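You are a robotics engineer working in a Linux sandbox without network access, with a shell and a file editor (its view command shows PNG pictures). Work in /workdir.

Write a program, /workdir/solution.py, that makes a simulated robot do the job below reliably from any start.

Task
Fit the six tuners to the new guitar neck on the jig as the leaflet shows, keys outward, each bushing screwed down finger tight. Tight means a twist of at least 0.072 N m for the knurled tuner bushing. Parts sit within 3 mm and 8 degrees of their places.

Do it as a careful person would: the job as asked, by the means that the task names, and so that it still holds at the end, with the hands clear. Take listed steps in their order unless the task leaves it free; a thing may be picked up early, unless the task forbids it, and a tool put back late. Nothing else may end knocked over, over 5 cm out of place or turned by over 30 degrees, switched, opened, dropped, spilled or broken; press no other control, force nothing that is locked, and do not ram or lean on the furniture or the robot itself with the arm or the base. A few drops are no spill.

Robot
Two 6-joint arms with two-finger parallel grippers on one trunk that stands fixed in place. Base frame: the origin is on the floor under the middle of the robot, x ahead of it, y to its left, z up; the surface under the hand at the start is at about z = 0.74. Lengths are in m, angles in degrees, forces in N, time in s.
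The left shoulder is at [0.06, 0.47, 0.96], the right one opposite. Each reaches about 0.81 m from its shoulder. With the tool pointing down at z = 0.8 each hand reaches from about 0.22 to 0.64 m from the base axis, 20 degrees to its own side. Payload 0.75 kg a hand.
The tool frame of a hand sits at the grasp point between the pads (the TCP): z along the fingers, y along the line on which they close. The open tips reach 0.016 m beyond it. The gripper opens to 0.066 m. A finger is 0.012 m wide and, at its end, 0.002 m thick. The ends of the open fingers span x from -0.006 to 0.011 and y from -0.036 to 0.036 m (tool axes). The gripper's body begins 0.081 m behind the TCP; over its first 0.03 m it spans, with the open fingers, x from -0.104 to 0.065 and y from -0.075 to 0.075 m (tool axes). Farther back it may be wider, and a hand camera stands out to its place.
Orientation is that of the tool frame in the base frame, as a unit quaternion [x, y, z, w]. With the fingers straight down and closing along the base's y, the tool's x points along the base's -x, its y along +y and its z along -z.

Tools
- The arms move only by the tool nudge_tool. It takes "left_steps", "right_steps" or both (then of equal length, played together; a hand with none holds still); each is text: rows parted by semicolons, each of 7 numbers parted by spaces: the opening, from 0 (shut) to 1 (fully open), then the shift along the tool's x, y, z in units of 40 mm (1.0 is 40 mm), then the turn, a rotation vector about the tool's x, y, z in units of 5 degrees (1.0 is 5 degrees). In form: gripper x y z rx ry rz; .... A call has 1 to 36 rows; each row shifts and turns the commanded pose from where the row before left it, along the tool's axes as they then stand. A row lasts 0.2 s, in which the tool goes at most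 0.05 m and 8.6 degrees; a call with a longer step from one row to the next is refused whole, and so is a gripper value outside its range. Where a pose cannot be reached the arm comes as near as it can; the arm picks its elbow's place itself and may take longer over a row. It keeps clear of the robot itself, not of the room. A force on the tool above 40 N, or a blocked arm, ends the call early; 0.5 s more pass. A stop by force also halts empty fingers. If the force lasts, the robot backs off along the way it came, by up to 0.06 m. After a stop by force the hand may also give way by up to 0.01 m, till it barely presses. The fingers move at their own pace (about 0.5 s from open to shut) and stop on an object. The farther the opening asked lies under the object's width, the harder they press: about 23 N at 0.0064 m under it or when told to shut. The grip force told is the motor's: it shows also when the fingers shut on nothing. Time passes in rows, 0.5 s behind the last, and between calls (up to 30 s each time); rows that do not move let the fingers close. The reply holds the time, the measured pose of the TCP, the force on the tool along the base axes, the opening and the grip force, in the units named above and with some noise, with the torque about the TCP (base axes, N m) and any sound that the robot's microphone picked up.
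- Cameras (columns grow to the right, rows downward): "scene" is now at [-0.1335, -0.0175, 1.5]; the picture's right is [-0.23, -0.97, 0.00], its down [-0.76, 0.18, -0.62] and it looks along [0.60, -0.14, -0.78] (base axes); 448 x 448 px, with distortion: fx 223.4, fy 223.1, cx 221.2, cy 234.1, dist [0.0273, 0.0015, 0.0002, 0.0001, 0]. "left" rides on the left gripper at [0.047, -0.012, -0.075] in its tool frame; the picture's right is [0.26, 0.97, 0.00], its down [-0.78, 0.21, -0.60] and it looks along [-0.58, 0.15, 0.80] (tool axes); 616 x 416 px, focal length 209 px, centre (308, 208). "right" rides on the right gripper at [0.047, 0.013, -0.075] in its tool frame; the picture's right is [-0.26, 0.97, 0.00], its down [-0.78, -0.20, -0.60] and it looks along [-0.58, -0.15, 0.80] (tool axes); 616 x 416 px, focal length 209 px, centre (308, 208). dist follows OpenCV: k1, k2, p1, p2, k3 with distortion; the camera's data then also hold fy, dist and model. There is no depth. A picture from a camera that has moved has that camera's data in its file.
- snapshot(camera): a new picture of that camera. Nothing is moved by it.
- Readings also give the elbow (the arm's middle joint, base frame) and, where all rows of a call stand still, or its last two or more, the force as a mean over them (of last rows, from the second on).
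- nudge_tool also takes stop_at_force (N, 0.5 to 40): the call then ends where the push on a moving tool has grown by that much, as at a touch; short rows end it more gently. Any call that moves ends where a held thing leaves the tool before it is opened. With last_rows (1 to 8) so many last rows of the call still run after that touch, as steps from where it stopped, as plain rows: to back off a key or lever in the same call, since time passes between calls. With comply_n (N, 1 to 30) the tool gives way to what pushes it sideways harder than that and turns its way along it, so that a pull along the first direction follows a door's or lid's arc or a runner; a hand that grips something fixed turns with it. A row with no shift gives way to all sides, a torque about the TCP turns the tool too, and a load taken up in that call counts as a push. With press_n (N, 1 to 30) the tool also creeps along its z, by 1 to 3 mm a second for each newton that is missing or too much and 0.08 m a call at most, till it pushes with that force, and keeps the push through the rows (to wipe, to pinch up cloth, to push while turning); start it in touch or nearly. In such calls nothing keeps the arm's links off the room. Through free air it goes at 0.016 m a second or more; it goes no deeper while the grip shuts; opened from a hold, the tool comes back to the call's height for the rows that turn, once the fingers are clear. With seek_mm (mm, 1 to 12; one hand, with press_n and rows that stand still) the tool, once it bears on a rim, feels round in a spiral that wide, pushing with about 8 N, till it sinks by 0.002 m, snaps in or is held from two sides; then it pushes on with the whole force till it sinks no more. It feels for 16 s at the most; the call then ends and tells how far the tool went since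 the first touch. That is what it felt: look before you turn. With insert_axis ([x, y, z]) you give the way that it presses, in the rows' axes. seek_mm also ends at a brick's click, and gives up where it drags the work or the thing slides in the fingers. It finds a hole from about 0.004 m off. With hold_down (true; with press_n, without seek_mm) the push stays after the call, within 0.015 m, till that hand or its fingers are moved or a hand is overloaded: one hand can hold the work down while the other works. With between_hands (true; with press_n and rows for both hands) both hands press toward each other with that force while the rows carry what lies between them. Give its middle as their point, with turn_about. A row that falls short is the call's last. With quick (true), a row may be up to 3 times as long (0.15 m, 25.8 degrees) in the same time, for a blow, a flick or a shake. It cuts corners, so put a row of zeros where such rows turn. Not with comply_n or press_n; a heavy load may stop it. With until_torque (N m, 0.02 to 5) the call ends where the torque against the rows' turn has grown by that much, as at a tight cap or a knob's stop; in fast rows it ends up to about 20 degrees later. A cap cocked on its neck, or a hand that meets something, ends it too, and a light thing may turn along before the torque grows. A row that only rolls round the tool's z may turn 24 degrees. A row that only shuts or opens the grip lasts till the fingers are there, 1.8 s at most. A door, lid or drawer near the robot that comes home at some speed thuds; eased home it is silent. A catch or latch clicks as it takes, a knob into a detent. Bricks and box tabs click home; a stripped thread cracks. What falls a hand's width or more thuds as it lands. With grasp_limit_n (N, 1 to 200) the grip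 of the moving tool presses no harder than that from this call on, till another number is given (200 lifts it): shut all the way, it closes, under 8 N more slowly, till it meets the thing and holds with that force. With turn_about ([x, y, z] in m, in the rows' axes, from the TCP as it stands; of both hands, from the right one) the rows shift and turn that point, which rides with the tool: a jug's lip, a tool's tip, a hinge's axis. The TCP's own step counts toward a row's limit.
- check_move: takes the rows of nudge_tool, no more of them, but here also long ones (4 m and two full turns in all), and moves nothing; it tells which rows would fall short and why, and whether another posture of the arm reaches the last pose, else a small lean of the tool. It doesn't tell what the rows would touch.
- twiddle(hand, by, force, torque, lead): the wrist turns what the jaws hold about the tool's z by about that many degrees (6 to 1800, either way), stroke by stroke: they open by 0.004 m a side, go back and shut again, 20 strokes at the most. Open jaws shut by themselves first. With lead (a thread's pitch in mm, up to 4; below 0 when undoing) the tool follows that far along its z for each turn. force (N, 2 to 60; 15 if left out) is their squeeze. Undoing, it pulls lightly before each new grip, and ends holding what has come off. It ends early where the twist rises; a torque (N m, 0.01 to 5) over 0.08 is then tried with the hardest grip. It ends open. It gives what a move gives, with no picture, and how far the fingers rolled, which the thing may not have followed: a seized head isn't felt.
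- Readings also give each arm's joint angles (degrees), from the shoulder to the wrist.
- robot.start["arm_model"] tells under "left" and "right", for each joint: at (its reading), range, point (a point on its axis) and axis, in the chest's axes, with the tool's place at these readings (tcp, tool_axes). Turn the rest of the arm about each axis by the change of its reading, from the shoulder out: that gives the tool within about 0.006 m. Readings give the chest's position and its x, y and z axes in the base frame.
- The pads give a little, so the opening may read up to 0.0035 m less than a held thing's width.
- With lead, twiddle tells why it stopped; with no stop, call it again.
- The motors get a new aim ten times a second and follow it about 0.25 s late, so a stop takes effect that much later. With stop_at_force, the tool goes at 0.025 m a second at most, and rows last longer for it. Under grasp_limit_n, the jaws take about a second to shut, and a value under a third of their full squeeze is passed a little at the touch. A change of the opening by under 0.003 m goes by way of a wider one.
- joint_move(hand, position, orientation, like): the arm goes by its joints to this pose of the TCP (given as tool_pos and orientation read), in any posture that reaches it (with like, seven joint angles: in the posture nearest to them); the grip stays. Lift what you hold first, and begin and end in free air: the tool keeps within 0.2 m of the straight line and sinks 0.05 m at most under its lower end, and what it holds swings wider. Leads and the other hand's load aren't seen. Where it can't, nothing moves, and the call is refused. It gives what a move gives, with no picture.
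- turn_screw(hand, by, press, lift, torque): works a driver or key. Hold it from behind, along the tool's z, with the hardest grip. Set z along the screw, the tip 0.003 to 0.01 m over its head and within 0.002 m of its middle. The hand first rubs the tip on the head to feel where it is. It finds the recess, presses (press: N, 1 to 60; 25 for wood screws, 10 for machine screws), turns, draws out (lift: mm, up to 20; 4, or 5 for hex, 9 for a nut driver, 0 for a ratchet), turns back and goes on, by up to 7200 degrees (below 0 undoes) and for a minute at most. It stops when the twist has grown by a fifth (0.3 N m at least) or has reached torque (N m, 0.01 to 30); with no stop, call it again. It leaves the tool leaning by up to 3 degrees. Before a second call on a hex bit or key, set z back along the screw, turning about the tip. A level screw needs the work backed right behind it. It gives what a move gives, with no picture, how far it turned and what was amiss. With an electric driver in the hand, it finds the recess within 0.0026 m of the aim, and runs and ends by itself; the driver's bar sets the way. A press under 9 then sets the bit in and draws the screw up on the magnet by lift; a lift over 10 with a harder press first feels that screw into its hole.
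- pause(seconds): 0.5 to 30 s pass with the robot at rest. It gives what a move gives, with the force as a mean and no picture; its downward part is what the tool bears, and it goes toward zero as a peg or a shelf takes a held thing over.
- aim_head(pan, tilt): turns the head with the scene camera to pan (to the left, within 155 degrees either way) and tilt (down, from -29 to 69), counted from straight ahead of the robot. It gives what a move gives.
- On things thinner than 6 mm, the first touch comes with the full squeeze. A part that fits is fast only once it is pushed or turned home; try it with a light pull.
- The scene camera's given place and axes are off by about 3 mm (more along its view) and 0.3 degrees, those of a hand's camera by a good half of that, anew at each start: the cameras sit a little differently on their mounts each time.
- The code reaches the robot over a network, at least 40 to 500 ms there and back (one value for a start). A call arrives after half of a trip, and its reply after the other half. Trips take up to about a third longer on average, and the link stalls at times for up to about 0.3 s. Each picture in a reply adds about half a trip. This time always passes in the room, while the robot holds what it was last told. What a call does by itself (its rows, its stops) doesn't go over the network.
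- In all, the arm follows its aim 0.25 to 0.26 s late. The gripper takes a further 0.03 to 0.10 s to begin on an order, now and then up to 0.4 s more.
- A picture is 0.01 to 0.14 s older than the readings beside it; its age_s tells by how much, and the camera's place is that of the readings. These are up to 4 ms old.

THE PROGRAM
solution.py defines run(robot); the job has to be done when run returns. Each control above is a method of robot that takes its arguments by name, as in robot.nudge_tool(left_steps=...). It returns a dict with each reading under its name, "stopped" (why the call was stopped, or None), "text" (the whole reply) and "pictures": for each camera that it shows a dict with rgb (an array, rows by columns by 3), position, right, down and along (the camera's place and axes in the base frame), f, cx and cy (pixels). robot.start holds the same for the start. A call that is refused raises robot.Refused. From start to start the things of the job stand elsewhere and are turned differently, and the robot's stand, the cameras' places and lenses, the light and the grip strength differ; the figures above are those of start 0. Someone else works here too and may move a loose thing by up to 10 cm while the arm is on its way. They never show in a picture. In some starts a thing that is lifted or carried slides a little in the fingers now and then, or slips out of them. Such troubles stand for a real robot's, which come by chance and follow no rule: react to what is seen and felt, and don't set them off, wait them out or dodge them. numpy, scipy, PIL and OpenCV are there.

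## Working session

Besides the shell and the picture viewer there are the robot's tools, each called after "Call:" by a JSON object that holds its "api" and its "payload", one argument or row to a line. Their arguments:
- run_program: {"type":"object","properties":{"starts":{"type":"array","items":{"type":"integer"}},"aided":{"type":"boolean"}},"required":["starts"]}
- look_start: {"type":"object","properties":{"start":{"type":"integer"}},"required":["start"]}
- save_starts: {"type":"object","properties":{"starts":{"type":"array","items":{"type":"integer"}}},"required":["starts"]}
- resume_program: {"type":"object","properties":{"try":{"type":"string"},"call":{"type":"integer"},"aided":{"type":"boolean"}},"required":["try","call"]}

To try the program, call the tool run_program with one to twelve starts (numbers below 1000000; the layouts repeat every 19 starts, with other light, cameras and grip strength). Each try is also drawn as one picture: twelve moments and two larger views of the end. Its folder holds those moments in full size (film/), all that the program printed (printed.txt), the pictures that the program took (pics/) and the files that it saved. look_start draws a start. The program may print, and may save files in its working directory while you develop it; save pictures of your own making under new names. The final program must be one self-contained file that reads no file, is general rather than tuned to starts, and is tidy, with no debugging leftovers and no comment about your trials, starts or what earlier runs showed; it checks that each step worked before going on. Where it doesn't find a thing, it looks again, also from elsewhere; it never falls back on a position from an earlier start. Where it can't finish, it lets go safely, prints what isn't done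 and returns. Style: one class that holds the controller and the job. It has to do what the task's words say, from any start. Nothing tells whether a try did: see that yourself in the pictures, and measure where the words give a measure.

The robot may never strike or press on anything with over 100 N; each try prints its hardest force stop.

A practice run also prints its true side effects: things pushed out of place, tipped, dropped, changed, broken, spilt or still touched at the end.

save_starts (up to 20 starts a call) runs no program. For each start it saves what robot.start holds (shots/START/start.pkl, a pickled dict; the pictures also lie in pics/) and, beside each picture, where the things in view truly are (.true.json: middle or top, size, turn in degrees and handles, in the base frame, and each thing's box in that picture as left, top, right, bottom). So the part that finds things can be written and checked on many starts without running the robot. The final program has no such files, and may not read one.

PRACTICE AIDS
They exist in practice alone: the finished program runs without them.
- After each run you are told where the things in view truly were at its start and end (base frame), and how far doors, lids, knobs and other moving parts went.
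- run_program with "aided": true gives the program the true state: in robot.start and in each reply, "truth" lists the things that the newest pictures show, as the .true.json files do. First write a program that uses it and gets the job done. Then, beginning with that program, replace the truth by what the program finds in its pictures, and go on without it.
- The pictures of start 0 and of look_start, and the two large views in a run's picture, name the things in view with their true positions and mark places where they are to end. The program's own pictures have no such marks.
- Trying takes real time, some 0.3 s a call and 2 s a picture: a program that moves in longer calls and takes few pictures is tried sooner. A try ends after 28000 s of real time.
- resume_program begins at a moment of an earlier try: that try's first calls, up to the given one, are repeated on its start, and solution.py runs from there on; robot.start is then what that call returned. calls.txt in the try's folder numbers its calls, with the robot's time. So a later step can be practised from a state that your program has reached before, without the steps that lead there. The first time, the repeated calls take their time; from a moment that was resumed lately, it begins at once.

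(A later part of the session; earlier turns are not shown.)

```bash
cd /workdir && cat src/c_vision.py src/d_sense.py
```

```text
# ---------------------------------------------------------------- pictures

TEMPLATE_PITCH, TEMPLATE_SIZE = dict(tuner=2 * MM, bushing=1 * MM), 44


def make_view(picture):
    """A picture with its camera's data and an empty mask of what is hidden in it."""
    axes = np.array([picture["right"], picture["down"], picture["along"]], float).T
    left, _, right = np.linalg.svd(axes)
    image = np.asarray(picture["rgb"], np.float32)
    return Record(image=image, pose=frame(left @ right, picture["position"]),
                  focal=picture["f"], centre=np.array([picture["cx"], picture["cy"]]) - 0.5,
                  hidden=np.zeros(image.shape[:2], np.uint8))


def project(view, points):
    local = (points - view.pose[:3, 3]) @ view.pose[:3, :3]
    return local[..., :2] * (view.focal / np.maximum(local[..., 2:], 1e-3)) + view.centre


def pixel_indices(view, poses, points):
    """Where the points of a shape fall in the flattened picture, for each of many poses."""
    lens = np.array([[view.focal, 0, view.centre[0] + 0.5, 0], [0, view.focal, view.centre[1] + 0.5, 0], [0, 0, 1, 0]])
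    matrices = (lens @ inverse(view.pose) @ poses).astype(np.float32).swapaxes(0, 1)
    column, row, depth = matrices @ np.c_[points, np.ones(len(points))].T.astype(np.float32)
    scale, (height, width) = 1 / np.maximum(depth, 1e-3), view.hidden.shape
    return np.clip(row * scale, 0, height - 1).astype(np.int32) * width + np.clip(column * scale, 0, width - 1).astype(np.int32)


def rays(view, pixels):
    flat = (np.asarray(pixels, float) - view.centre) / view.focal
    return np.concatenate([flat, np.ones(flat.shape[:-1] + (1,))], -1) @ view.pose[:3, :3].T


def on_level(view, pixels, height):
    """The points at a height that show at these pixels."""
    ray = rays(view, pixels)
    return view.pose[:3, 3] + ray * ((height - view.pose[2, 3]) / np.minimum(ray[..., 2], -1e-3))[..., None]


def sample(image, pixels):
    """The image's values at a two-dimensional array of pixel positions."""
    return cv2.remap(image, np.clip(pixels, -9, 9999).astype(np.float32), None, cv2.INTER_LINEAR,
                     borderMode=cv2.BORDER_REPLICATE)


def shows(view, pixels, hidden=None):
    hidden = view.hidden if hidden is None else hidden
    height, width = hidden.shape
    column, row = np.moveaxis(np.clip(pixels, 0, (width - 1, height - 1)).round().astype(int), -1, 0)
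    return (column > 1) & (column < width - 2) & (row > 1) & (row < height - 2) & (hidden[row, column] == 0)


def paint(canvas, view, blocks, pose, value=None, grow=0):
    """Fills the pixels that blocks cover, with a value or with their material."""
    eye, along = view.pose[:3, 3], view.pose[:3, 2]
    for item in blocks:
        corners = carry(pose, item.corners)
        depth = (corners - eye) @ along - 5 * MM
        if depth.min() < 0:
            near, far = lattice(np.flatnonzero(depth < 0), np.flatnonzero(depth >= 0)).T
            share = (depth[far] / (depth[far] - depth[near]))[:, None]
            corners = np.vstack([corners[depth >= 0], corners[far] + share * (corners[near] - corners[far])])
        if len(corners):
            hull = cv2.convexHull((project(view, corners) * 8).astype(np.int32))
            colour = int(item.stuff if value is None else value)
            cv2.fillConvexPoly(canvas, hull, colour, shift=3)
            if grow:
                cv2.polylines(canvas, [hull], True, colour, 2 * grow, shift=3)


def tones(image):
    """Log of red to green, of blue to green, and of brightness."""
    red, green, blue = np.moveaxis(np.log(image + 6), -1, 0)
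    return np.stack([red - green, blue - green, green], -1)


def find_edges(view, edges, pose, reach, hidden=None):
    """Seeks a shape's edges in a picture, up to a number of pixels from where a pose puts them.

    Gives for each edge point its place, how its pixel moves with it, how far off the
    edge was found, and how distinct that edge is.
    """
    points = carry(pose, edges.points)
    pixels = project(view, points)
    seen = shows(view, pixels, hidden)
    edges, points, pixels = some(edges, seen), points[seen], pixels[seen]
    if not len(points):
        return Record(points=points, rates=points, misses=np.zeros(0), strength=np.zeros(0), stuff=edges.stuff)
    moves = (project(view, points[:, None] + 1e-5 * np.eye(3)) - pixels[:, None]) / 1e-5
    along = unit(np.einsum("nk,nkp->np", edges.tangents @ pose[:3, :3].T, moves))
    across = along[:, ::-1] * (-1, 1)
    rates = np.einsum("nkp,np->nk", moves, across)
    flip = np.sign((rates * (edges.outward @ pose[:3, :3].T)).sum(1))[:, None]
    across, rates = across * flip, rates * flip
    offsets = np.arange(-reach - 1, reach + 1.01, 0.5)
    line = pixels[:, None] + offsets[:, None] * across[:, None]
    profile = sum(sample(view.image, line + k * along[:, None]) for k in (-0.8, 0, 0.8)) / 3
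    fall = profile[:, :-2] - profile[:, 2:]
    level = profile[:, 1:-1] + 12
    brighter = (fall / level).mean(2, keepdims=True)
    colour = np.linalg.norm(fall - brighter * level, axis=2) * 2
    change = np.hypot(fall.mean(2), colour)
    blend = CONTRAST[edges.stuff] * edges.border[:, None]
    change = np.where(blend.any(1)[:, None], np.einsum("nlc,nc->nl", fall, blend), change)
    offsets, inner = offsets[2:-2], change[:, 1:-1]
    peaks = (inner >= change[:, :-2]) & (inner >= change[:, 2:]) & (inner > 0)
    contrast = inner / np.sqrt(level[:, 1:-1].mean(2) * 100)
    best = np.where(peaks, np.sqrt(abs(contrast)) * np.exp(-0.5 * (offsets / reach) ** 2), 0).argmax(1)
    each = np.arange(len(best))
    before, peak, after = (change[each, best + k] for k in range(3))
    between = 0.25 * (before - after) / np.minimum(before - 2 * peak + after, -1e-6)
    return Record(points=points, rates=rates, misses=offsets[best] + np.clip(between, -0.25, 0.25),
                  strength=np.clip(contrast[each, best] * peaks[each, best] / 0.08 - 0.25, 0, 1), stuff=edges.stuff)


def edge_rows(found, pivot):
    """How the found edges' pixels move with a step of the shape about a pivot."""
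    return np.hstack([found.rates, np.cross(found.points - pivot, found.rates)])


def edge_weights(found, reach, worth=50):
    """Weights that favour distinct, near edges and count them as so many separate ones at most."""
    weights = found.strength / (1 + (found.misses / max(reach / 3, 0.45)) ** 2) ** 2
    return weights * min(1, worth / max(weights.sum(), 1)) / max(0.35, reach / 6) ** 2


def agreement(found):
    """The share of a shape's edge points that lie on an edge of the picture."""
    return float(np.mean(found.strength * np.exp(-0.5 * (found.misses / 0.7) ** 2))) if len(found.misses) else 0.0


def surface_points(body, generator, count=700):
    """Points over a shape and round it, as seen from above, with their materials."""
    points = generator.uniform(body.corners.min(0) - 0.03, body.corners.max(0) + 0.03, (count, 3)) * (1, 1, 0)
    eye = np.array([0, 0, 100.0])
    first, stuff = cast(body, eye, points)
    points[:, 2] = np.where(np.isfinite(first), (1 - first) * eye[2], body.corners[:, 2].max() / 2)
    for mark in body.patches:
        stuff[(points @ mark.normals[:-2].T < mark.offsets[:-2]).all(1)] = mark.stuff
    return points, stuff


def resemblance(shades, stuff):
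    """How much tones look like a material, be the picture dull or vivid."""
    scale = np.float32((8, 8, 1.8))
    colour, shades = scale * np.float32(COLOURS[stuff]), scale * shades
    vividness = np.clip(shades @ colour / (colour @ colour + 1e-6), 0.6, 1.3)
    return np.exp(-((shades - vividness[..., None] * colour) ** 2 @ np.ones(3, np.float32)))


def likeness(view, grey):
    """For each material, how well each pixel speaks for it; zero where hidden."""
    shades = tones(cv2.GaussianBlur(view.image, (0, 0), 0.8)) - np.float32(grey)
    maps = np.zeros((13,) + view.hidden.shape, np.float32)
    for stuff in (WOOD, FELT, BLACK, ROSEWOOD):
        maps[stuff] = resemblance(shades, stuff) - 0.2
    maps[TABLETOP] = 0.1 - maps.max(0)
    maps[:, view.hidden > 0] = maps[:, [0, -1]] = maps[:, :, [0, -1]] = 0
    return maps.reshape(13, -1)


def edge_maps(view):
    """For eight directions, how much an edge that runs that way stands out at each pixel."""
    shades = tones(cv2.GaussianBlur(view.image, (0, 0), 0.7) + 14) * np.float32((1.5, 1.5, 1))
    across, down = (cv2.Sobel(shades, -1, *order, scale=1 / 8) for order in ((1, 0), (0, 1)))
    wide, high, mixed = (product @ np.ones(3, np.float32) for product in (across ** 2, down ** 2, across * down))
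    strength = np.sqrt(wide + high)
    strength = np.clip(strength / np.maximum(0.04, 0.6 * cv2.dilate(strength, np.ones((5, 5)))) - 0.3, 0, 1) * (view.hidden == 0)
    doubled = np.arctan2(-2 * mixed, high - wide)
    maps = [strength * np.maximum(np.cos(doubled - np.float32(k * np.pi / 4)), 0) ** 2 for k in range(8)]
    maps = np.array([cv2.GaussianBlur(m, (0, 0), 1) - cv2.blur(m, (15, 15)) for m in maps])
    maps[:, [0, -1]] = maps[:, :, [0, -1]] = 0
    return maps.reshape(8, -1)


def edge_directions(view, edges, pose):
    """Which of eight ways a shape's edges run in a picture."""
    run = project(view, carry(pose, edges.points + 1e-5 * edges.tangents)) - project(view, carry(pose, edges.points))
    return (np.arctan2(run[:, 1], run[:, 0]) * 8 / np.pi).round().astype(int) % 8


def hunt(clues, pivot, spread, generator):
    """The step about a pivot, within a covariance, that lays points where the maps of their kinds are highest.

    Each clue is a view, its maps, the kinds of the points and the points.
    """
    root = np.linalg.cholesky(spread + 1e-12 * np.eye(6))

    def scores(draws):
        steps = draws @ root.T
        poses = frame(turn(steps[:, 3:]), pivot + steps[:, :3])
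        return sum(maps[kinds, pixel_indices(view, poses, points - pivot)].mean(1) - 0.001 * (draws ** 2).sum(1)
                   for view, maps, kinds, points in clues)

    draws = generator.normal(size=(2500, 6)) * 1.2
    for jitter in (0.3, 0.2, 0.12, 0.08, 0.05, 0.03, 0.02, 0.01):
        best = draws[np.argsort(-scores(draws))[:30]]
        pairs = generator.integers(30, size=(3, 500))
        draws = best[pairs[0]] + 0.4 * (best[pairs[1]] - best[pairs[2]]) + generator.normal(size=(500, 6)) * jitter
        draws = np.vstack([best, draws])
    return root @ best[0]


def fit_shape(views, body, pose, spread, reaches, step=np.zeros(6)):
    """A shape's pose from its edges in some views and from a prior with this covariance, and its fit."""
    for reach in reaches:
        now, information, pull, fits = stepped(pose, step), np.zeros((6, 6)), np.zeros(6), []
        for view in views:
            found = find_edges(view, outline(body, carry(inverse(now), view.pose[:3, 3])), now, reach, view.cover)
            rows = edge_rows(found, now[:3, 3])
            weighted = rows.T * edge_weights(found, reach)
            information, pull, fits = information + weighted @ rows, pull + weighted @ found.misses, fits + [agreement(found)]
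        step = spread @ np.linalg.solve(np.eye(6) + information @ spread, pull + information @ step)
    return stepped(pose, step), np.mean(fits)


def looseness(shifts, twists, axes=np.eye(3), pivot=np.zeros(3)):
    """The covariance of a pose that may shift along three axes and twist about them at a pivot beside it."""
    root = lever(-pivot) @ np.kron(np.eye(2), axes) * np.r_[np.multiply(shifts, MM), np.multiply(twists, DEG)]
    return root @ root.T


def oddness(view, points, hidden):
    """How much a grid of points stands out in a view from all that runs straight through it, and how well they show."""
    pixels = project(view, points)
    seen = cv2.erode(shows(view, pixels, hidden).astype(np.uint8), np.ones((3, 3)))
    shades = cv2.GaussianBlur(tones(sample(view.image, pixels) + 14), (0, 0), 0.8) * np.float32((1.5, 1.5, 1))
    lines, unseen = (np.ones((1, 21)), np.ones((21, 1))), 9 * (1 - seen[..., None].astype(np.float32))
    above = shades - np.maximum(*[cv2.morphologyEx(shades + unseen, cv2.MORPH_OPEN, line) for line in lines])
    below = np.minimum(*[cv2.morphologyEx(shades - unseen, cv2.MORPH_CLOSE, line) for line in lines]) - shades
    odd = np.clip(np.linalg.norm(np.maximum(np.maximum(above, below), 0), axis=2) / 0.4 - 0.2, 0, 1)
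    sight = view.pose[:3, 3] - points
    return odd, seen * sight[..., 2] ** 2 / np.linalg.norm(sight, axis=-1) ** 4


def turned_to(view, point, pitch, size):
    """What a view shows round a point, as if the camera looked straight at it, at a pitch per pixel."""
    eye = view.pose[:3, 3]
    along = unit(point - eye)
    right = unit(np.cross(view.pose[:3, 1], along))
    turned = Record(pose=frame(np.c_[right, np.cross(along, right), along], eye),
                    focal=distance(point, eye) / pitch, centre=np.full(2, (size - 1) / 2))
    pixels = project(view, eye + rays(turned, np.indices((size, size)).T))
    turned.image, turned.hidden = sample(view.image, pixels), ~shows(view, pixels, view.cover)
    return turned


@cache
def templates(kind):
    """A part's edges as seen from all sides: its poses about its middle in a camera's axes, and a matrix that scores them."""
    body, pitch, poses, columns = SHAPES[kind], TEMPLATE_PITCH[kind], [], []
    for polar in np.arange(0, 181, 12) * DEG:
        for heading in np.linspace(0, 2 * np.pi, int(30 * np.sin(polar) * (kind == "tuner")) + 1, endpoint=False):
            rolled = frame(about(2, np.arange(30) * 12 * DEG) @ about(1, polar) @ about(2, heading)) @ frame(origin=-MIDDLE[kind])
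            edges = outline(body, carry(inverse(rolled[0]), -0.14 * UP))
            points, run = carry(rolled, edges.points), edges.tangents @ rolled[:, :3, :3].swapaxes(1, 2)
            column, row = (points[..., :2] / (1 + points[..., 2:] / 0.14) / pitch + TEMPLATE_SIZE / 2).astype(int).transpose(2, 0, 1)
            way = (np.arctan2(run[..., 1], run[..., 0]) * 8 / np.pi).round().astype(int) % 8
            poses += list(rolled)
            columns += [np.unique(cell) for cell in (way * TEMPLATE_SIZE + row) * TEMPLATE_SIZE + column]
    counts = np.array([len(cell) for cell in columns])
    weights = np.repeat(counts ** -0.7, counts).astype(np.float32)
    return np.array(poses), csr_matrix((weights, np.concatenate(columns), np.r_[0, counts.cumsum()]), (len(poses), 8 * TEMPLATE_SIZE ** 2))


def guesses(view, kind, point, count):
    """The most likely poses of a part that shows near a point; their distance from the camera is left open."""
    pitch, size = TEMPLATE_PITCH[kind], TEMPLATE_SIZE + 24
    turned = turned_to(view, point, pitch / 2, 2 * size)
    maps = edge_maps(turned).reshape(8, size, 2, size, 2).max((2, 4))
    patches = np.lib.stride_tricks.sliding_window_view(maps, (25, 25), (1, 2)).reshape(-1, 25 * 25)
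    poses, matrix = templates(kind)
    scores = matrix @ patches
    row, column = np.divmod(scores.argmax(1), 25)
    poses = turned.pose @ shifted(poses, np.c_[column - 12, row - 12, np.full(len(row), turned.focal / 2)] * pitch)
    scores = scores.max(1) * (1 + 0.1 * (askew(poses) < 12 * DEG) * (kind == 'bushing') + 0.1 * (tilt(poses) < 12 * DEG) - 0.15 * (tilt(poses) > 135 * DEG) * (kind == 'tuner'))
    marks, chosen = carry(poses, np.array([[0, 0, 0], [0, 0, 0.03], [0.03 * (kind == "tuner"), 0, 0]])), []
    for _ in range(count):
        chosen.append(scores.argmax())
        scores[distance(marks, marks[chosen[-1]]).max(1) < 13 * MM] = -1
    return poses[chosen]


# ---------------------------------------------------------------- the robot and its job

class Mishap(Exception):
    """A step that went wrong."""


SLOTS = dict(left=slice(0, 52), right=slice(52, 104), jig=slice(104, 110), board=slice(110, 116), neck=slice(116, 122))
GOOD_FIT, PART_FIT = 0.42, 0.5
EASY_ROUTE, REGRASP, SLANT = 3.0, 1.5, 0.7
ARC_STEP, SQUEEZE = 5 * DEG, 21
FIRST_SPREAD = np.diag(np.r_[ARM_SPREAD, ARM_SPREAD, [0] * 18] ** 2)


class TunerFitter:
    def __init__(self, robot):
        self.robot, self.reply = robot, robot.start
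        self.generator = np.random.default_rng(0)
        self.state, self.spread = np.zeros(len(FIRST_SPREAD)), FIRST_SPREAD.copy()
        self.surfaces = {name: surface_points(SHAPES[name], self.generator) for name in LANDMARKS}
        self.origins, self.parts, self.arms, self.neck_laid = {}, [], {}, False
        for hand in HANDS:
            joints = read_joints(self.reply, hand)
            mount = inverse(forward(hand, joints)[0]) @ make_view(self.reply["pictures"][hand]).pose
            self.arms[hand] = Record(mount=mount, anchor=joints, aim=joints, bias=np.zeros(6), sure=False, arrivals=0,
                                     opening=FULL_OPENING, held=None, parked=False, watching=False)

    # ------------------------------------------------------------ where things truly are

    def joints(self, hand):
        return read_joints(self.reply, hand)

    def tool_at(self, hand, joints):
        """The true pose of a tool at these readings, and its step per error of the arm."""
        errors = self.state[SLOTS[hand]].copy()
        errors[LOCAL_TERMS] *= nearness(joints, self.arms[hand].anchor)
        true, step, rates = error_model(hand, joints, errors)
        return stepped(forward(hand, true)[0], step), rates

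    def tool(self, hand):
        return self.tool_at(hand, self.joints(hand))[0]

    def readings_for(self, hand, tool):
        """The joint readings at which a tool truly has this pose."""
        joints = backward(hand, tool)
        if np.isnan(joints).any():
            joints = backward(hand, shifted(tool, -0.03 * unit(tool[:3, 3] - SHOULDER[hand])))
        for _ in range(5):
            if not np.isfinite(joints).all():
                break
            joints = joints + np.linalg.solve(jacobian(hand, joints), step_to(self.tool_at(hand, joints)[0], tool))
        return joints

    def pose(self, name):
        return stepped(self.origins[name], self.state[SLOTS[name]])

    def expect(self, name, pose, shift, twist, rise=0.0, rock=0.0):
        """Forgets where a landmark was and takes it to be at about this pose."""
        slot = SLOTS[name]
        self.origins[name], self.state[slot] = pose, 0
        self.spread[slot], self.spread[:, slot] = 0, 0
        self.doubt(name, shift, twist, rise, rock)

    def doubt(self, name, shift, twist, rise=0.0, rock=0.0):
        """Allows for a landmark having moved by about so much."""
        slot = SLOTS[name]
        self.spread[slot, slot] += np.diag(np.array([shift, shift, rise, rock, rock, twist]) ** 2)

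    def jostle(self, shift):
        """Allows for the jig having been pushed a little, with all that lies on it."""
        pivot, steps = carry(self.pose("jig"), [0, 0.2, 0]), np.zeros((len(self.state), 6))
        for name in ("jig", "neck")[:1 + self.neck_laid]:
            steps[SLOTS[name]] = lever(self.pose(name)[:3, 3] - pivot)
        self.spread += steps @ np.diag([shift, shift, 0, 0, 0, shift / 0.35]) ** 2 @ steps.T

    # ------------------------------------------------------------ looking

    def look(self, camera):
        """Takes a picture and learns from it where the camera and the landmarks are."""
        view = self.snapshot(camera)
        self.register(view)
        return view

    def snapshot(self, camera):
        view = make_view(self.robot.snapshot(camera=camera)["pictures"][camera])
        view.camera = camera
        if camera in HANDS:
            view.joints = backward(camera, view.pose @ inverse(self.arms[camera].mount))
            view.fingers, view.held = finger_shape(self.reply[camera + "_width"]), self.arms[camera].held
            self.locate(view)
            paint(view.hidden, view, view.fingers.blocks, view.tool, 1, grow=4)
        for hand in HANDS:
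            if hand != camera:
                paint(view.hidden, view, *arm_blocks(hand, self.tool(hand), self.joints(hand)), 1, grow=4)
        return view

    def locate(self, view):
        """Sets a view's pose from the present estimate, with its steps per term of the estimate."""
        view.steps, view.mount_steps = np.zeros((2, 6, len(self.state)))
        if view.camera == "scene":
            return
        slot = SLOTS[view.camera]
        view.tool, rates = self.tool_at(view.camera, view.joints)
        view.pose = view.tool @ stepped(self.arms[view.camera].mount, self.state[slot][MOUNT_TERMS])
        view.mount_steps[:, slot][:, MOUNT_TERMS] = np.kron(np.eye(2), view.tool[:3, :3])
        view.steps[:, slot] = lever(view.pose[:3, 3] - view.tool[:3, 3]) @ rates
        view.steps += view.mount_steps

    def landmark_steps(self, view, name):
        """How a landmark steps against a camera, about that camera, per term of the estimate."""
        steps = -view.steps
        steps[:, SLOTS[name]] += lever(view.pose[:3, 3] - self.pose(name)[:3, 3])
        return steps

    def cover(self, view, name):
        """The pixels in which other things hide a landmark."""
        hidden = view.hidden.copy()
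        for part in self.parts:
            paint(hidden, view, SHAPES[part.kind].blocks, self.place_of(part), 1, grow=2)
        if name != "neck" and "neck" in self.origins:
            paint(hidden, view, SHAPES["neck"].blocks, self.pose("neck"), 1, grow=3)
        return hidden

    def register(self, view):
        """Updates the estimate from the fingers and the landmarks in a view."""
        self.drift(view.camera, view.joints)
        view.agreement = {}
        if not view.held:
            self.state, self.spread = self.track(view, "fingers", self.state)[1:]
        for name in sorted(self.origins, key=lambda name: -self.showing(view, name)):
            if self.showing(view, name) > 0.03:
                self.register_landmark(view, name)
        self.locate(view)

    def register_landmark(self, view, name):
        """Fits the estimate to a landmark; if it is not where expected, allows for its having moved."""
        state, spread = self.state, self.spread.copy()
        view.cover = self.cover(view, name)
        best = self.track(view, name, self.match(view, name) if self.blur(view, name) > 2.5 else state)
        if best[0] is not None and best[0] < 0.65:
            self.doubt(name, 8 * MM, 1.5 * DEG)
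            again = self.track(view, name, self.match(view, name))
            if again[0] is not None and again[0] > best[0] + 0.1:
                best = again
        if best[0] is not None:
            view.agreement[name] = best[0]
        self.state, self.spread = best[1:] if view.agreement.get(name, 0) > GOOD_FIT else (state, spread)

    def track(self, view, name, guess):
        """How well the edges of a landmark or the fingers can be fitted, and the estimate that follows."""
        before, self.state = self.state, guess
        for reach in (5, 3, 2, 2):
            self.locate(view)
            if name == "fingers":
                body, pose, hidden, steps = view.fingers, view.tool, 0 * view.hidden, -view.mount_steps
            else:
                body, pose, hidden, steps = SHAPES[name], self.pose(name), view.cover, self.landmark_steps(view, name)
            eye = view.pose[:3, 3]
            found = find_edges(view, outline(body, carry(inverse(pose), eye)), pose, reach, hidden)
            rows = edge_rows(found, eye)
            weighted = rows.T * edge_weights(found, reach)
            information = weighted @ rows
            gain = self.spread @ steps.T @ inverse(np.eye(6) + information @ steps @ self.spread @ steps.T)
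            self.state = before + gain @ (weighted @ found.misses + information @ steps @ (self.state - before))
        after, self.state = self.state, before
        spread = self.spread - gain @ information @ steps @ self.spread
        return agreement(found) if len(found.misses) >= 20 else None, after, (spread + spread.T) / 2

    def match(self, view, name):
        """An estimate, within its doubt, that lays a landmark on its colours and its edges."""
        self.locate(view)
        pose, eye, steps = self.pose(name), view.pose[:3, 3], self.landmark_steps(view, name)
        edges = outline(SHAPES[name], carry(inverse(pose), eye))
        surface, stuff = self.surfaces[name]
        points = carry(pose, np.vstack([edges.points, surface]))
        kinds = np.r_[edge_directions(view, edges, pose), 8 + stuff]
        pixels = project(view, points)
        chosen = np.flatnonzero((abs(pixels - view.centre) < view.centre + 20).all(1))
        chosen = self.generator.permutation(chosen)[:600]
        doubt = steps @ self.spread @ steps.T + 1e-12 * np.eye(6)
        step = hunt([(view, self.maps(view), kinds[chosen], points[chosen])], eye, doubt, self.generator)
        return self.state + self.spread @ steps.T @ np.linalg.solve(doubt, step)

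    def drift(self, hand, joints):
        """Lets the local part of an arm's errors fade as the arm leaves the posture of its last picture."""
        kept = nearness(joints, self.arms[hand].anchor)
        terms = np.arange(len(self.state))[SLOTS[hand]][LOCAL_TERMS]
        self.state[terms] *= kept
        self.spread[terms] *= kept
        self.spread[:, terms] *= kept
        self.spread[terms, terms] += (1.02 - kept ** 2) * ARM_SPREAD[LOCAL_TERMS] ** 2
        self.arms[hand].anchor = joints

    def showing(self, view, name):
        """The share of a landmark's edges that lie in a view."""
        self.locate(view)
        return shows(view, project(view, carry(self.pose(name), SHAPES[name].points))).mean()

    def blur(self, view, name):
        """By how many pixels a landmark may lie off its expected place in a view."""
        self.locate(view)
        points = carry(self.pose(name), self.generator.permutation(SHAPES[name].points))
        arms = points[shows(view, project(view, points))] - view.pose[:3, 3]
        steps = self.landmark_steps(view, name)
        spread = steps @ self.spread @ steps.T
        angles = [np.trace(lever(arm)[:3] @ spread @ lever(arm)[:3].T) / (arm @ arm) for arm in arms[:12]]
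        return view.focal * np.sqrt(np.mean(angles)) if angles else 0

    def grey(self, view):
        """The tones of the bare table in a view."""
        pixels = project(view, lattice(np.arange(0.28, 0.7, 0.008), np.arange(-0.5, 0.5, 0.008), [TABLE]))
        shades = tones(sample(view.image, np.vstack([view.centre, pixels[shows(view, pixels)]])[None])[0])
        middle = np.array([0, 0, np.median(shades[:, 2])])
        for width in (0.2, 0.12, 0.08, 0.06):
            weights = np.exp(-0.5 * (((shades - middle) / (width, width, 0.5)) ** 2).sum(1)) + 1e-9
            middle = weights @ shades / weights.sum()
        return middle

    def maps(self, view):
        """A view's maps of edges in eight directions, followed by those of the materials."""
        if not hasattr(view, "maps"):
            view.maps = np.vstack([2 * edge_maps(view), likeness(view, self.grey(view))])
        return view.maps

    def seek_landmark(self, view, name, guess, shift, twist):
        """Searches a scene view widely for a landmark that lies level."""
        surface, stuff = self.surfaces[name]
        points = carry(guess, surface)
        pivot, spread = points.mean(0), np.diag([*shift, 0, 0, 0, twist]) ** 2
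        step = hunt([(view, self.maps(view), 8 + stuff, points)], pivot, spread, self.generator)
        self.expect(name, shifted(swung(guess, step[3:], pivot), step[:3]), 12 * MM, 3 * DEG)
        view.cover = view.hidden
        fit, self.state, _ = self.track(view, name, self.match(view, name))
        self.expect(name, self.pose(name), 8 * MM, 0.8 * DEG)
        return fit or 0

    def find_landmarks(self):
        view = self.snapshot("scene")
        view.agreement = {}
        for name, middle in (("board", (0.45, 0.2, TABLE)), ("jig", (0.55, -0.2, TABLE)), ("neck", (0.4, 0.1, TABLE + NECK_REST * MM))):
            view.agreement[name] = self.seek_landmark(view, name, frame(origin=middle), (0.07, 0.11), 7 * DEG)
        self.stand = self.pose("neck")
        return view
```

```bash
cd /workdir && cat src/e_move.py src/f_parts.py
```

```text
    # ------------------------------------------------------------ moving

    def order(self, control, **arguments):
        try:
            self.reply = getattr(self.robot, control)(**arguments)
        except self.robot.Refused as refusal:
            raise Mishap(f"the robot refused a move: {refusal}") from refusal
        return self.reply

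    def play(self, hand, commands, opening=None, **options):
        """Sends commanded postures as rows, and tells whether they were played to their end."""
        arm = self.arms[hand]
        if opening is not None:
            arm.opening = min(opening, FULL_OPENING)
        poses = np.array([forward(hand, joints)[0] for joints in [arm.aim, *commands]])
        rows = [" ".join(f"{value:.6f}" for value in (arm.opening / FULL_OPENING, *step[:3, 3] / ROW_SHIFT,
                                                      *turn_vector(step[:3, :3]) / ROW_TURN))
                for step in inverse(poses[:-1]) @ poses[1:]]
        for first in range(0, len(rows), MOST_ROWS):
            reply = self.order("nudge_tool", **{hand + "_steps": ";".join(rows[first:first + MOST_ROWS])}, **options)
            if reply["stopped"] or "short" in reply["text"]:
                self.lose_aim(hand)
                return False
        arm.aim = commands[-1]
        return True

    def lose_aim(self, hand):
        """Guesses the command after a call that has changed it in its own way."""
        arm, joints = self.arms[hand], self.joints(hand)
        arm.aim, arm.sure = joints - slack(hand, joints)[0] - arm.bias, False

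    def command(self, hand, joints):
        """Commands a posture by a joint move, which is more exact than rows and makes the command known."""
        if not np.isfinite(joints).all():
            raise Mishap("a pose is out of reach")
        pose = forward(hand, joints)[0]
        self.order("joint_move", hand=hand, position=pose[:3, 3].tolist(), orientation=quaternion(pose[:3, :3]).tolist(),
                   like=np.insert(joints * JOINT_SIGNS[hand] / DEG, 2, 0).tolist())
        self.arms[hand].aim, self.arms[hand].sure = joints, True
        if self.reply["stopped"]:
            self.lose_aim(hand)

    def jump(self, hand, joints):
        self.command(hand, joints - slack(hand, joints)[0] - self.arms[hand].bias)

    def follow(self, hand, postures, **options):
        """Moves through postures, commanding beyond each by what sag and friction take away."""
        if not np.isfinite(postures).all():
            raise Mishap("a pose is out of reach")
        arm, last, commands = self.arms[hand], self.joints(hand), []
        sag, friction = slack(hand, last)
        lead = (arm.aim - last + sag + arm.bias) / friction
        for joints in postures:
            lead = np.clip(lead + (joints - last) / (0.05 * DEG), -1, 1)
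            sag, friction = slack(hand, joints)
            commands += in_rows(hand, (commands or [arm.aim])[-1], joints - sag - arm.bias + lead * friction)
            last = joints
        return self.play(hand, commands, **options)

    def line(self, hand, start, goal, pace):
        """The postures along a straight line between two tool poses, a pace apart."""
        step = step_to(start, goal)
        count = int(max(np.linalg.norm(step[:3]) / pace, np.linalg.norm(step[3:]) / (6 * DEG))) + 1
        return [self.readings_for(hand, stepped(start, step * (k + 1) / count)) for k in range(count)]

    def glide(self, hand, goal, pace=20 * MM, **options):
        return self.follow(hand, self.line(hand, self.tool(hand), goal, pace), **options)

    def rise(self, hand, height):
        tool = self.tool(hand)
        return self.glide(hand, shifted(tool, height * upward(tool)))

    def grip(self, hand, opening, **options):
        """Moves the fingers alone and waits for them."""
        return self.play(hand, [self.arms[hand].aim] * 2, opening, **options)

    def arrive(self, hand, goal, via=None, **options):
        """Comes down on a pose with every joint running against its friction, and learns from the miss."""
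        arm, joints = self.arms[hand], self.readings_for(hand, goal)
        way = self.readings_for(hand, shifted(goal, 7 * MM * upward(goal))) - joints
        sag, friction = slack(hand, joints)
        way, lead = np.copysign(np.maximum(abs(way), 0.2 * DEG), way), np.copysign(friction, way)
        if via is None:
            self.jump(hand, joints + way + lead)
        else:
            self.follow(hand, via + [joints + way], **options)
        self.jump(hand, joints - lead)
        miss = self.tool(hand)[:3, 3] - goal[:3, 3]
        arm.arrivals += 1
        gain = max(0.9 / arm.arrivals, 0.4) * arm.sure
        arm.bias[:3] += np.clip(gain * np.linalg.solve(jacobian(hand, joints)[:3, :3], miss), -0.6 * DEG, 0.6 * DEG)
        arm.bias = np.clip(arm.bias, -1.5 * DEG, 1.5 * DEG)
        return miss

    def settle(self, hand, goal, tolerance):
        """Arrives at a pose again and again, till it is met closely enough."""
        for attempt in range(5):
            if np.linalg.norm(self.arrive(hand, goal) * (1, 1, 0.4)) < tolerance * (1 + attempt / 4):
                break

    def sink(self, hand, depth):
        """Lowers the command from where the tool is, so that it presses lightly on what it meets."""
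        tool = self.tool(hand)
        lower = self.readings_for(hand, shifted(tool, -depth * upward(tool)))
        self.command(hand, self.arms[hand].aim + lower - self.joints(hand))

    def lowest(self, hand, tool):
        """The height of the lowest point of a hand and of what it holds."""
        held, corners = self.arms[hand].held, [GRIPPERS[hand].corners, finger_shape(self.arms[hand].opening).corners]
        if held:
            corners.append(carry(held.grip, SHAPES[held.kind].corners))
        return carry(tool, np.vstack(corners))[:, 2].min()

    def aloft(self, hand, tool):
        """A tool pose raised, if need be, above everything on the table."""
        return shifted(tool, max(SAFE_HEIGHT - self.lowest(hand, tool), 0) * UP)

    def travel(self, hand, goal, opening=None):
        """Goes up, across and down to a tool pose; the other arm makes way first."""
        other = HANDS[hand == "left"]
        if not self.arms[other].parked and not self.arms[other].watching:
            self.park(other)
        self.arms[hand].parked, self.arms[hand].watching, self.arms[hand].arrivals = False, False, 0
        self.cross(hand, goal, opening)

    def cross(self, hand, goal, opening=None):
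        held = self.arms[hand].held
        for _ in range(3):
            if not self.arms[hand].sure:
                self.glide(hand, self.aloft(hand, self.tool(hand)))
                self.jump(hand, self.joints(hand))
            start = self.tool(hand)
            up, over = self.aloft(hand, start), self.aloft(hand, goal)
            postures = self.line(hand, start, up, 30 * MM)
            for joints in in_rows(hand, postures[-1], self.readings_for(hand, over), 0.85):
                tool = self.tool_at(hand, joints)[0]
                lift = max(SAFE_HEIGHT - self.lowest(hand, tool), 0) / distance(tool[:2, 3], SHOULDER[hand][:2])
                postures.append(joints - [0, lift, 0, 0, 0, 0])
            if self.follow(hand, postures + self.line(hand, over, goal, 20 * MM), opening=opening):
                return
            if held:
                self.check_hold(hand)
        raise Mishap("the way is blocked")

    def park(self, hand):
        self.cross(hand, frame(leaning(0, 0), SHOULDER[hand] + PARKING))
        self.arms[hand].parked, self.arms[hand].watching = True, False

    def check_hold(self, hand):
        """Makes sure that the fingers still hold something."""
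        if self.reply[hand + "_width"] < 0.4 * PINCH_WIDTH[self.arms[hand].held.kind]:
            raise Mishap(f"the {self.arms[hand].held.kind} has slipped out")

    # ------------------------------------------------------------ the small parts

    def place_of(self, part):
        """Where a part is now, be it loose, held or fitted."""
        for hand, arm in self.arms.items():
            if arm.held is part:
                return self.tool(hand) @ part.grip
        return part.pose if part.seat is None else self.seat_pose(part.kind, part.seat)

    def seat_pose(self, kind, seat):
        """Where a tuner or a bushing belongs."""
        x, y = POCKETS[seat]
        return self.pose("jig") @ frame(about(2, np.pi * (x < 0)), np.array([x, y, JIG_TOP + SEAT_HEIGHT[kind]]) * MM)

    def neck_seat(self):
        return self.pose("jig") @ frame(origin=np.array([0, POCKETS[0][1], NECK_REST]) * MM)

    def screen(self, view, point, part=None):
        """Marks the pixels in which the fingers, or parts other than one, may hide what lies at a point."""
        view.cover, eye = view.hidden.copy(), view.pose[:3, 3]
        for other in self.parts:
            if other is not part and distance(self.place_of(other)[:3, 3], eye) < distance(point, eye) + 0.02:
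                paint(view.cover, view, SHAPES[other.kind].blocks, self.place_of(other), 1, grow=1)

    def clue(self, view, kind, pose):
        """A view with its maps, and the directions and places of the edges that a part shows in it."""
        edges = outline(SHAPES[kind], carry(inverse(pose), view.pose[:3, 3]))
        return view, self.maps(view), edge_directions(view, edges, pose), carry(pose, edges.points)

    def match_part(self, views, kind, pose, spread, starts=2):
        """The pose of a part, within a covariance, that fits some views best, and its fit."""
        step = hunt([self.clue(view, kind, pose) for view in views], pose[:3, 3], spread, self.generator)
        return max((fit_shape(views, SHAPES[kind], pose, spread, reaches, start)
                    for start, reaches in ((step, (3, 2, 2)), (0 * step, (5, 3, 2, 2)))[:starts]), key=lambda result: result[1])

    def range_part(self, views, kind, pose, eye, floor):
        """Slides a pose along the sight line from an eye to where it rests on the floor and suits the views."""
        shifts = np.arange(-30, 31)[:, None] * MM * unit(carry(pose, SHAPES[kind].corners.mean(0)) - eye)
        scores = -0.012 * np.minimum(abs(clearance(kind, shifted(pose, shifts), floor)), 12 * MM) / MM
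        for view, maps, ways, points in (self.clue(view, kind, pose) for view in views):
            scores += maps[ways, pixel_indices(view, frame(origin=shifts), points)].mean(1)
        return shifted(pose, shifts[scores.argmax()])

    def rest_part(self, views, kind, pose, floor):
        """Fits a part that rests on something near a pose, standing flat if it can; gives its pose and its fit."""
        options = [(pose, looseness((2, 2, 2), (4, 4, 4)), 0)]
        if askew(pose) < 22 * DEG:
            options.append((levelled(kind, pose, floor), looseness((2.5, 2.5, 0.5), (0.3, 0.3, 5)), 0.06))
        results = []
        for start, spread, bonus in options:
            pose, fit = self.match_part(views, kind, start, spread)
            if len(views) > 1:
                fit = np.mean([fit_shape([view], SHAPES[kind], pose, looseness([0.6] * 3, [0.5] * 3), (2, 2, 2))[1] for view in views])
            results.append((pose, fit + bonus - misplacement(kind, pose, floor)))
        return max(results, key=lambda result: result[1])

    def recognise(self, views, kind, point):
        """The pose of a part near a point that explains some views best, and its fit."""
        floor, tries = self.terrain(parts=False), []
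        point = np.r_[point[:2], floor[cells(point + np.c_[ring(12 * MM), np.zeros(16)])].mean() + 9 * MM]
        for view in views:
            for pose in guesses(view, kind, point, 6):
                pose = self.range_part(views, kind, pose, view.pose[:3, 3], floor)
                pose, fit = self.match_part(views, kind, pose, looseness((2, 2, 2), (6, 6, 6)), 1)
                tries.append((pose, fit - misplacement(kind, pose, floor)))
        return max((self.rest_part(views, kind, pose, floor) for pose, _ in sorted(tries, key=lambda result: -result[1])[:3]),
                   key=lambda result: result[1])

    def measure_grip(self, hand, view, doubt):
        """Measures how a part sits in the fingers, which hold its axis between them."""
        part = self.arms[hand].held
        pinch, axis = carry(part.grip, PINCH_POINT[part.kind]), part.grip[:3, 2]
        flat = unit(axis * (1, 0, 1))
        grip = shifted(swung(part.grip, np.cross(axis, flat), pinch), (0, -pinch[1], 0))
        pose = view.tool @ grip
        axes = view.tool[:3, :3] @ np.c_[np.cross((0, 1, 0), flat), (0, 1, 0), flat]
        spread = looseness((doubt, 0.25, doubt), (1, 2.5 * doubt, 2.5 * doubt), axes, pose[:3, :3] @ PINCH_POINT[part.kind])
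        view.cover = np.zeros_like(view.hidden)
        paint(view.cover, view, view.fingers.blocks, view.tool, 1, grow=1)
        pose, fit = self.match_part([view], part.kind, pose, spread)
        if fit > PART_FIT:
            part.grip = inverse(view.tool) @ pose
        return fit
```

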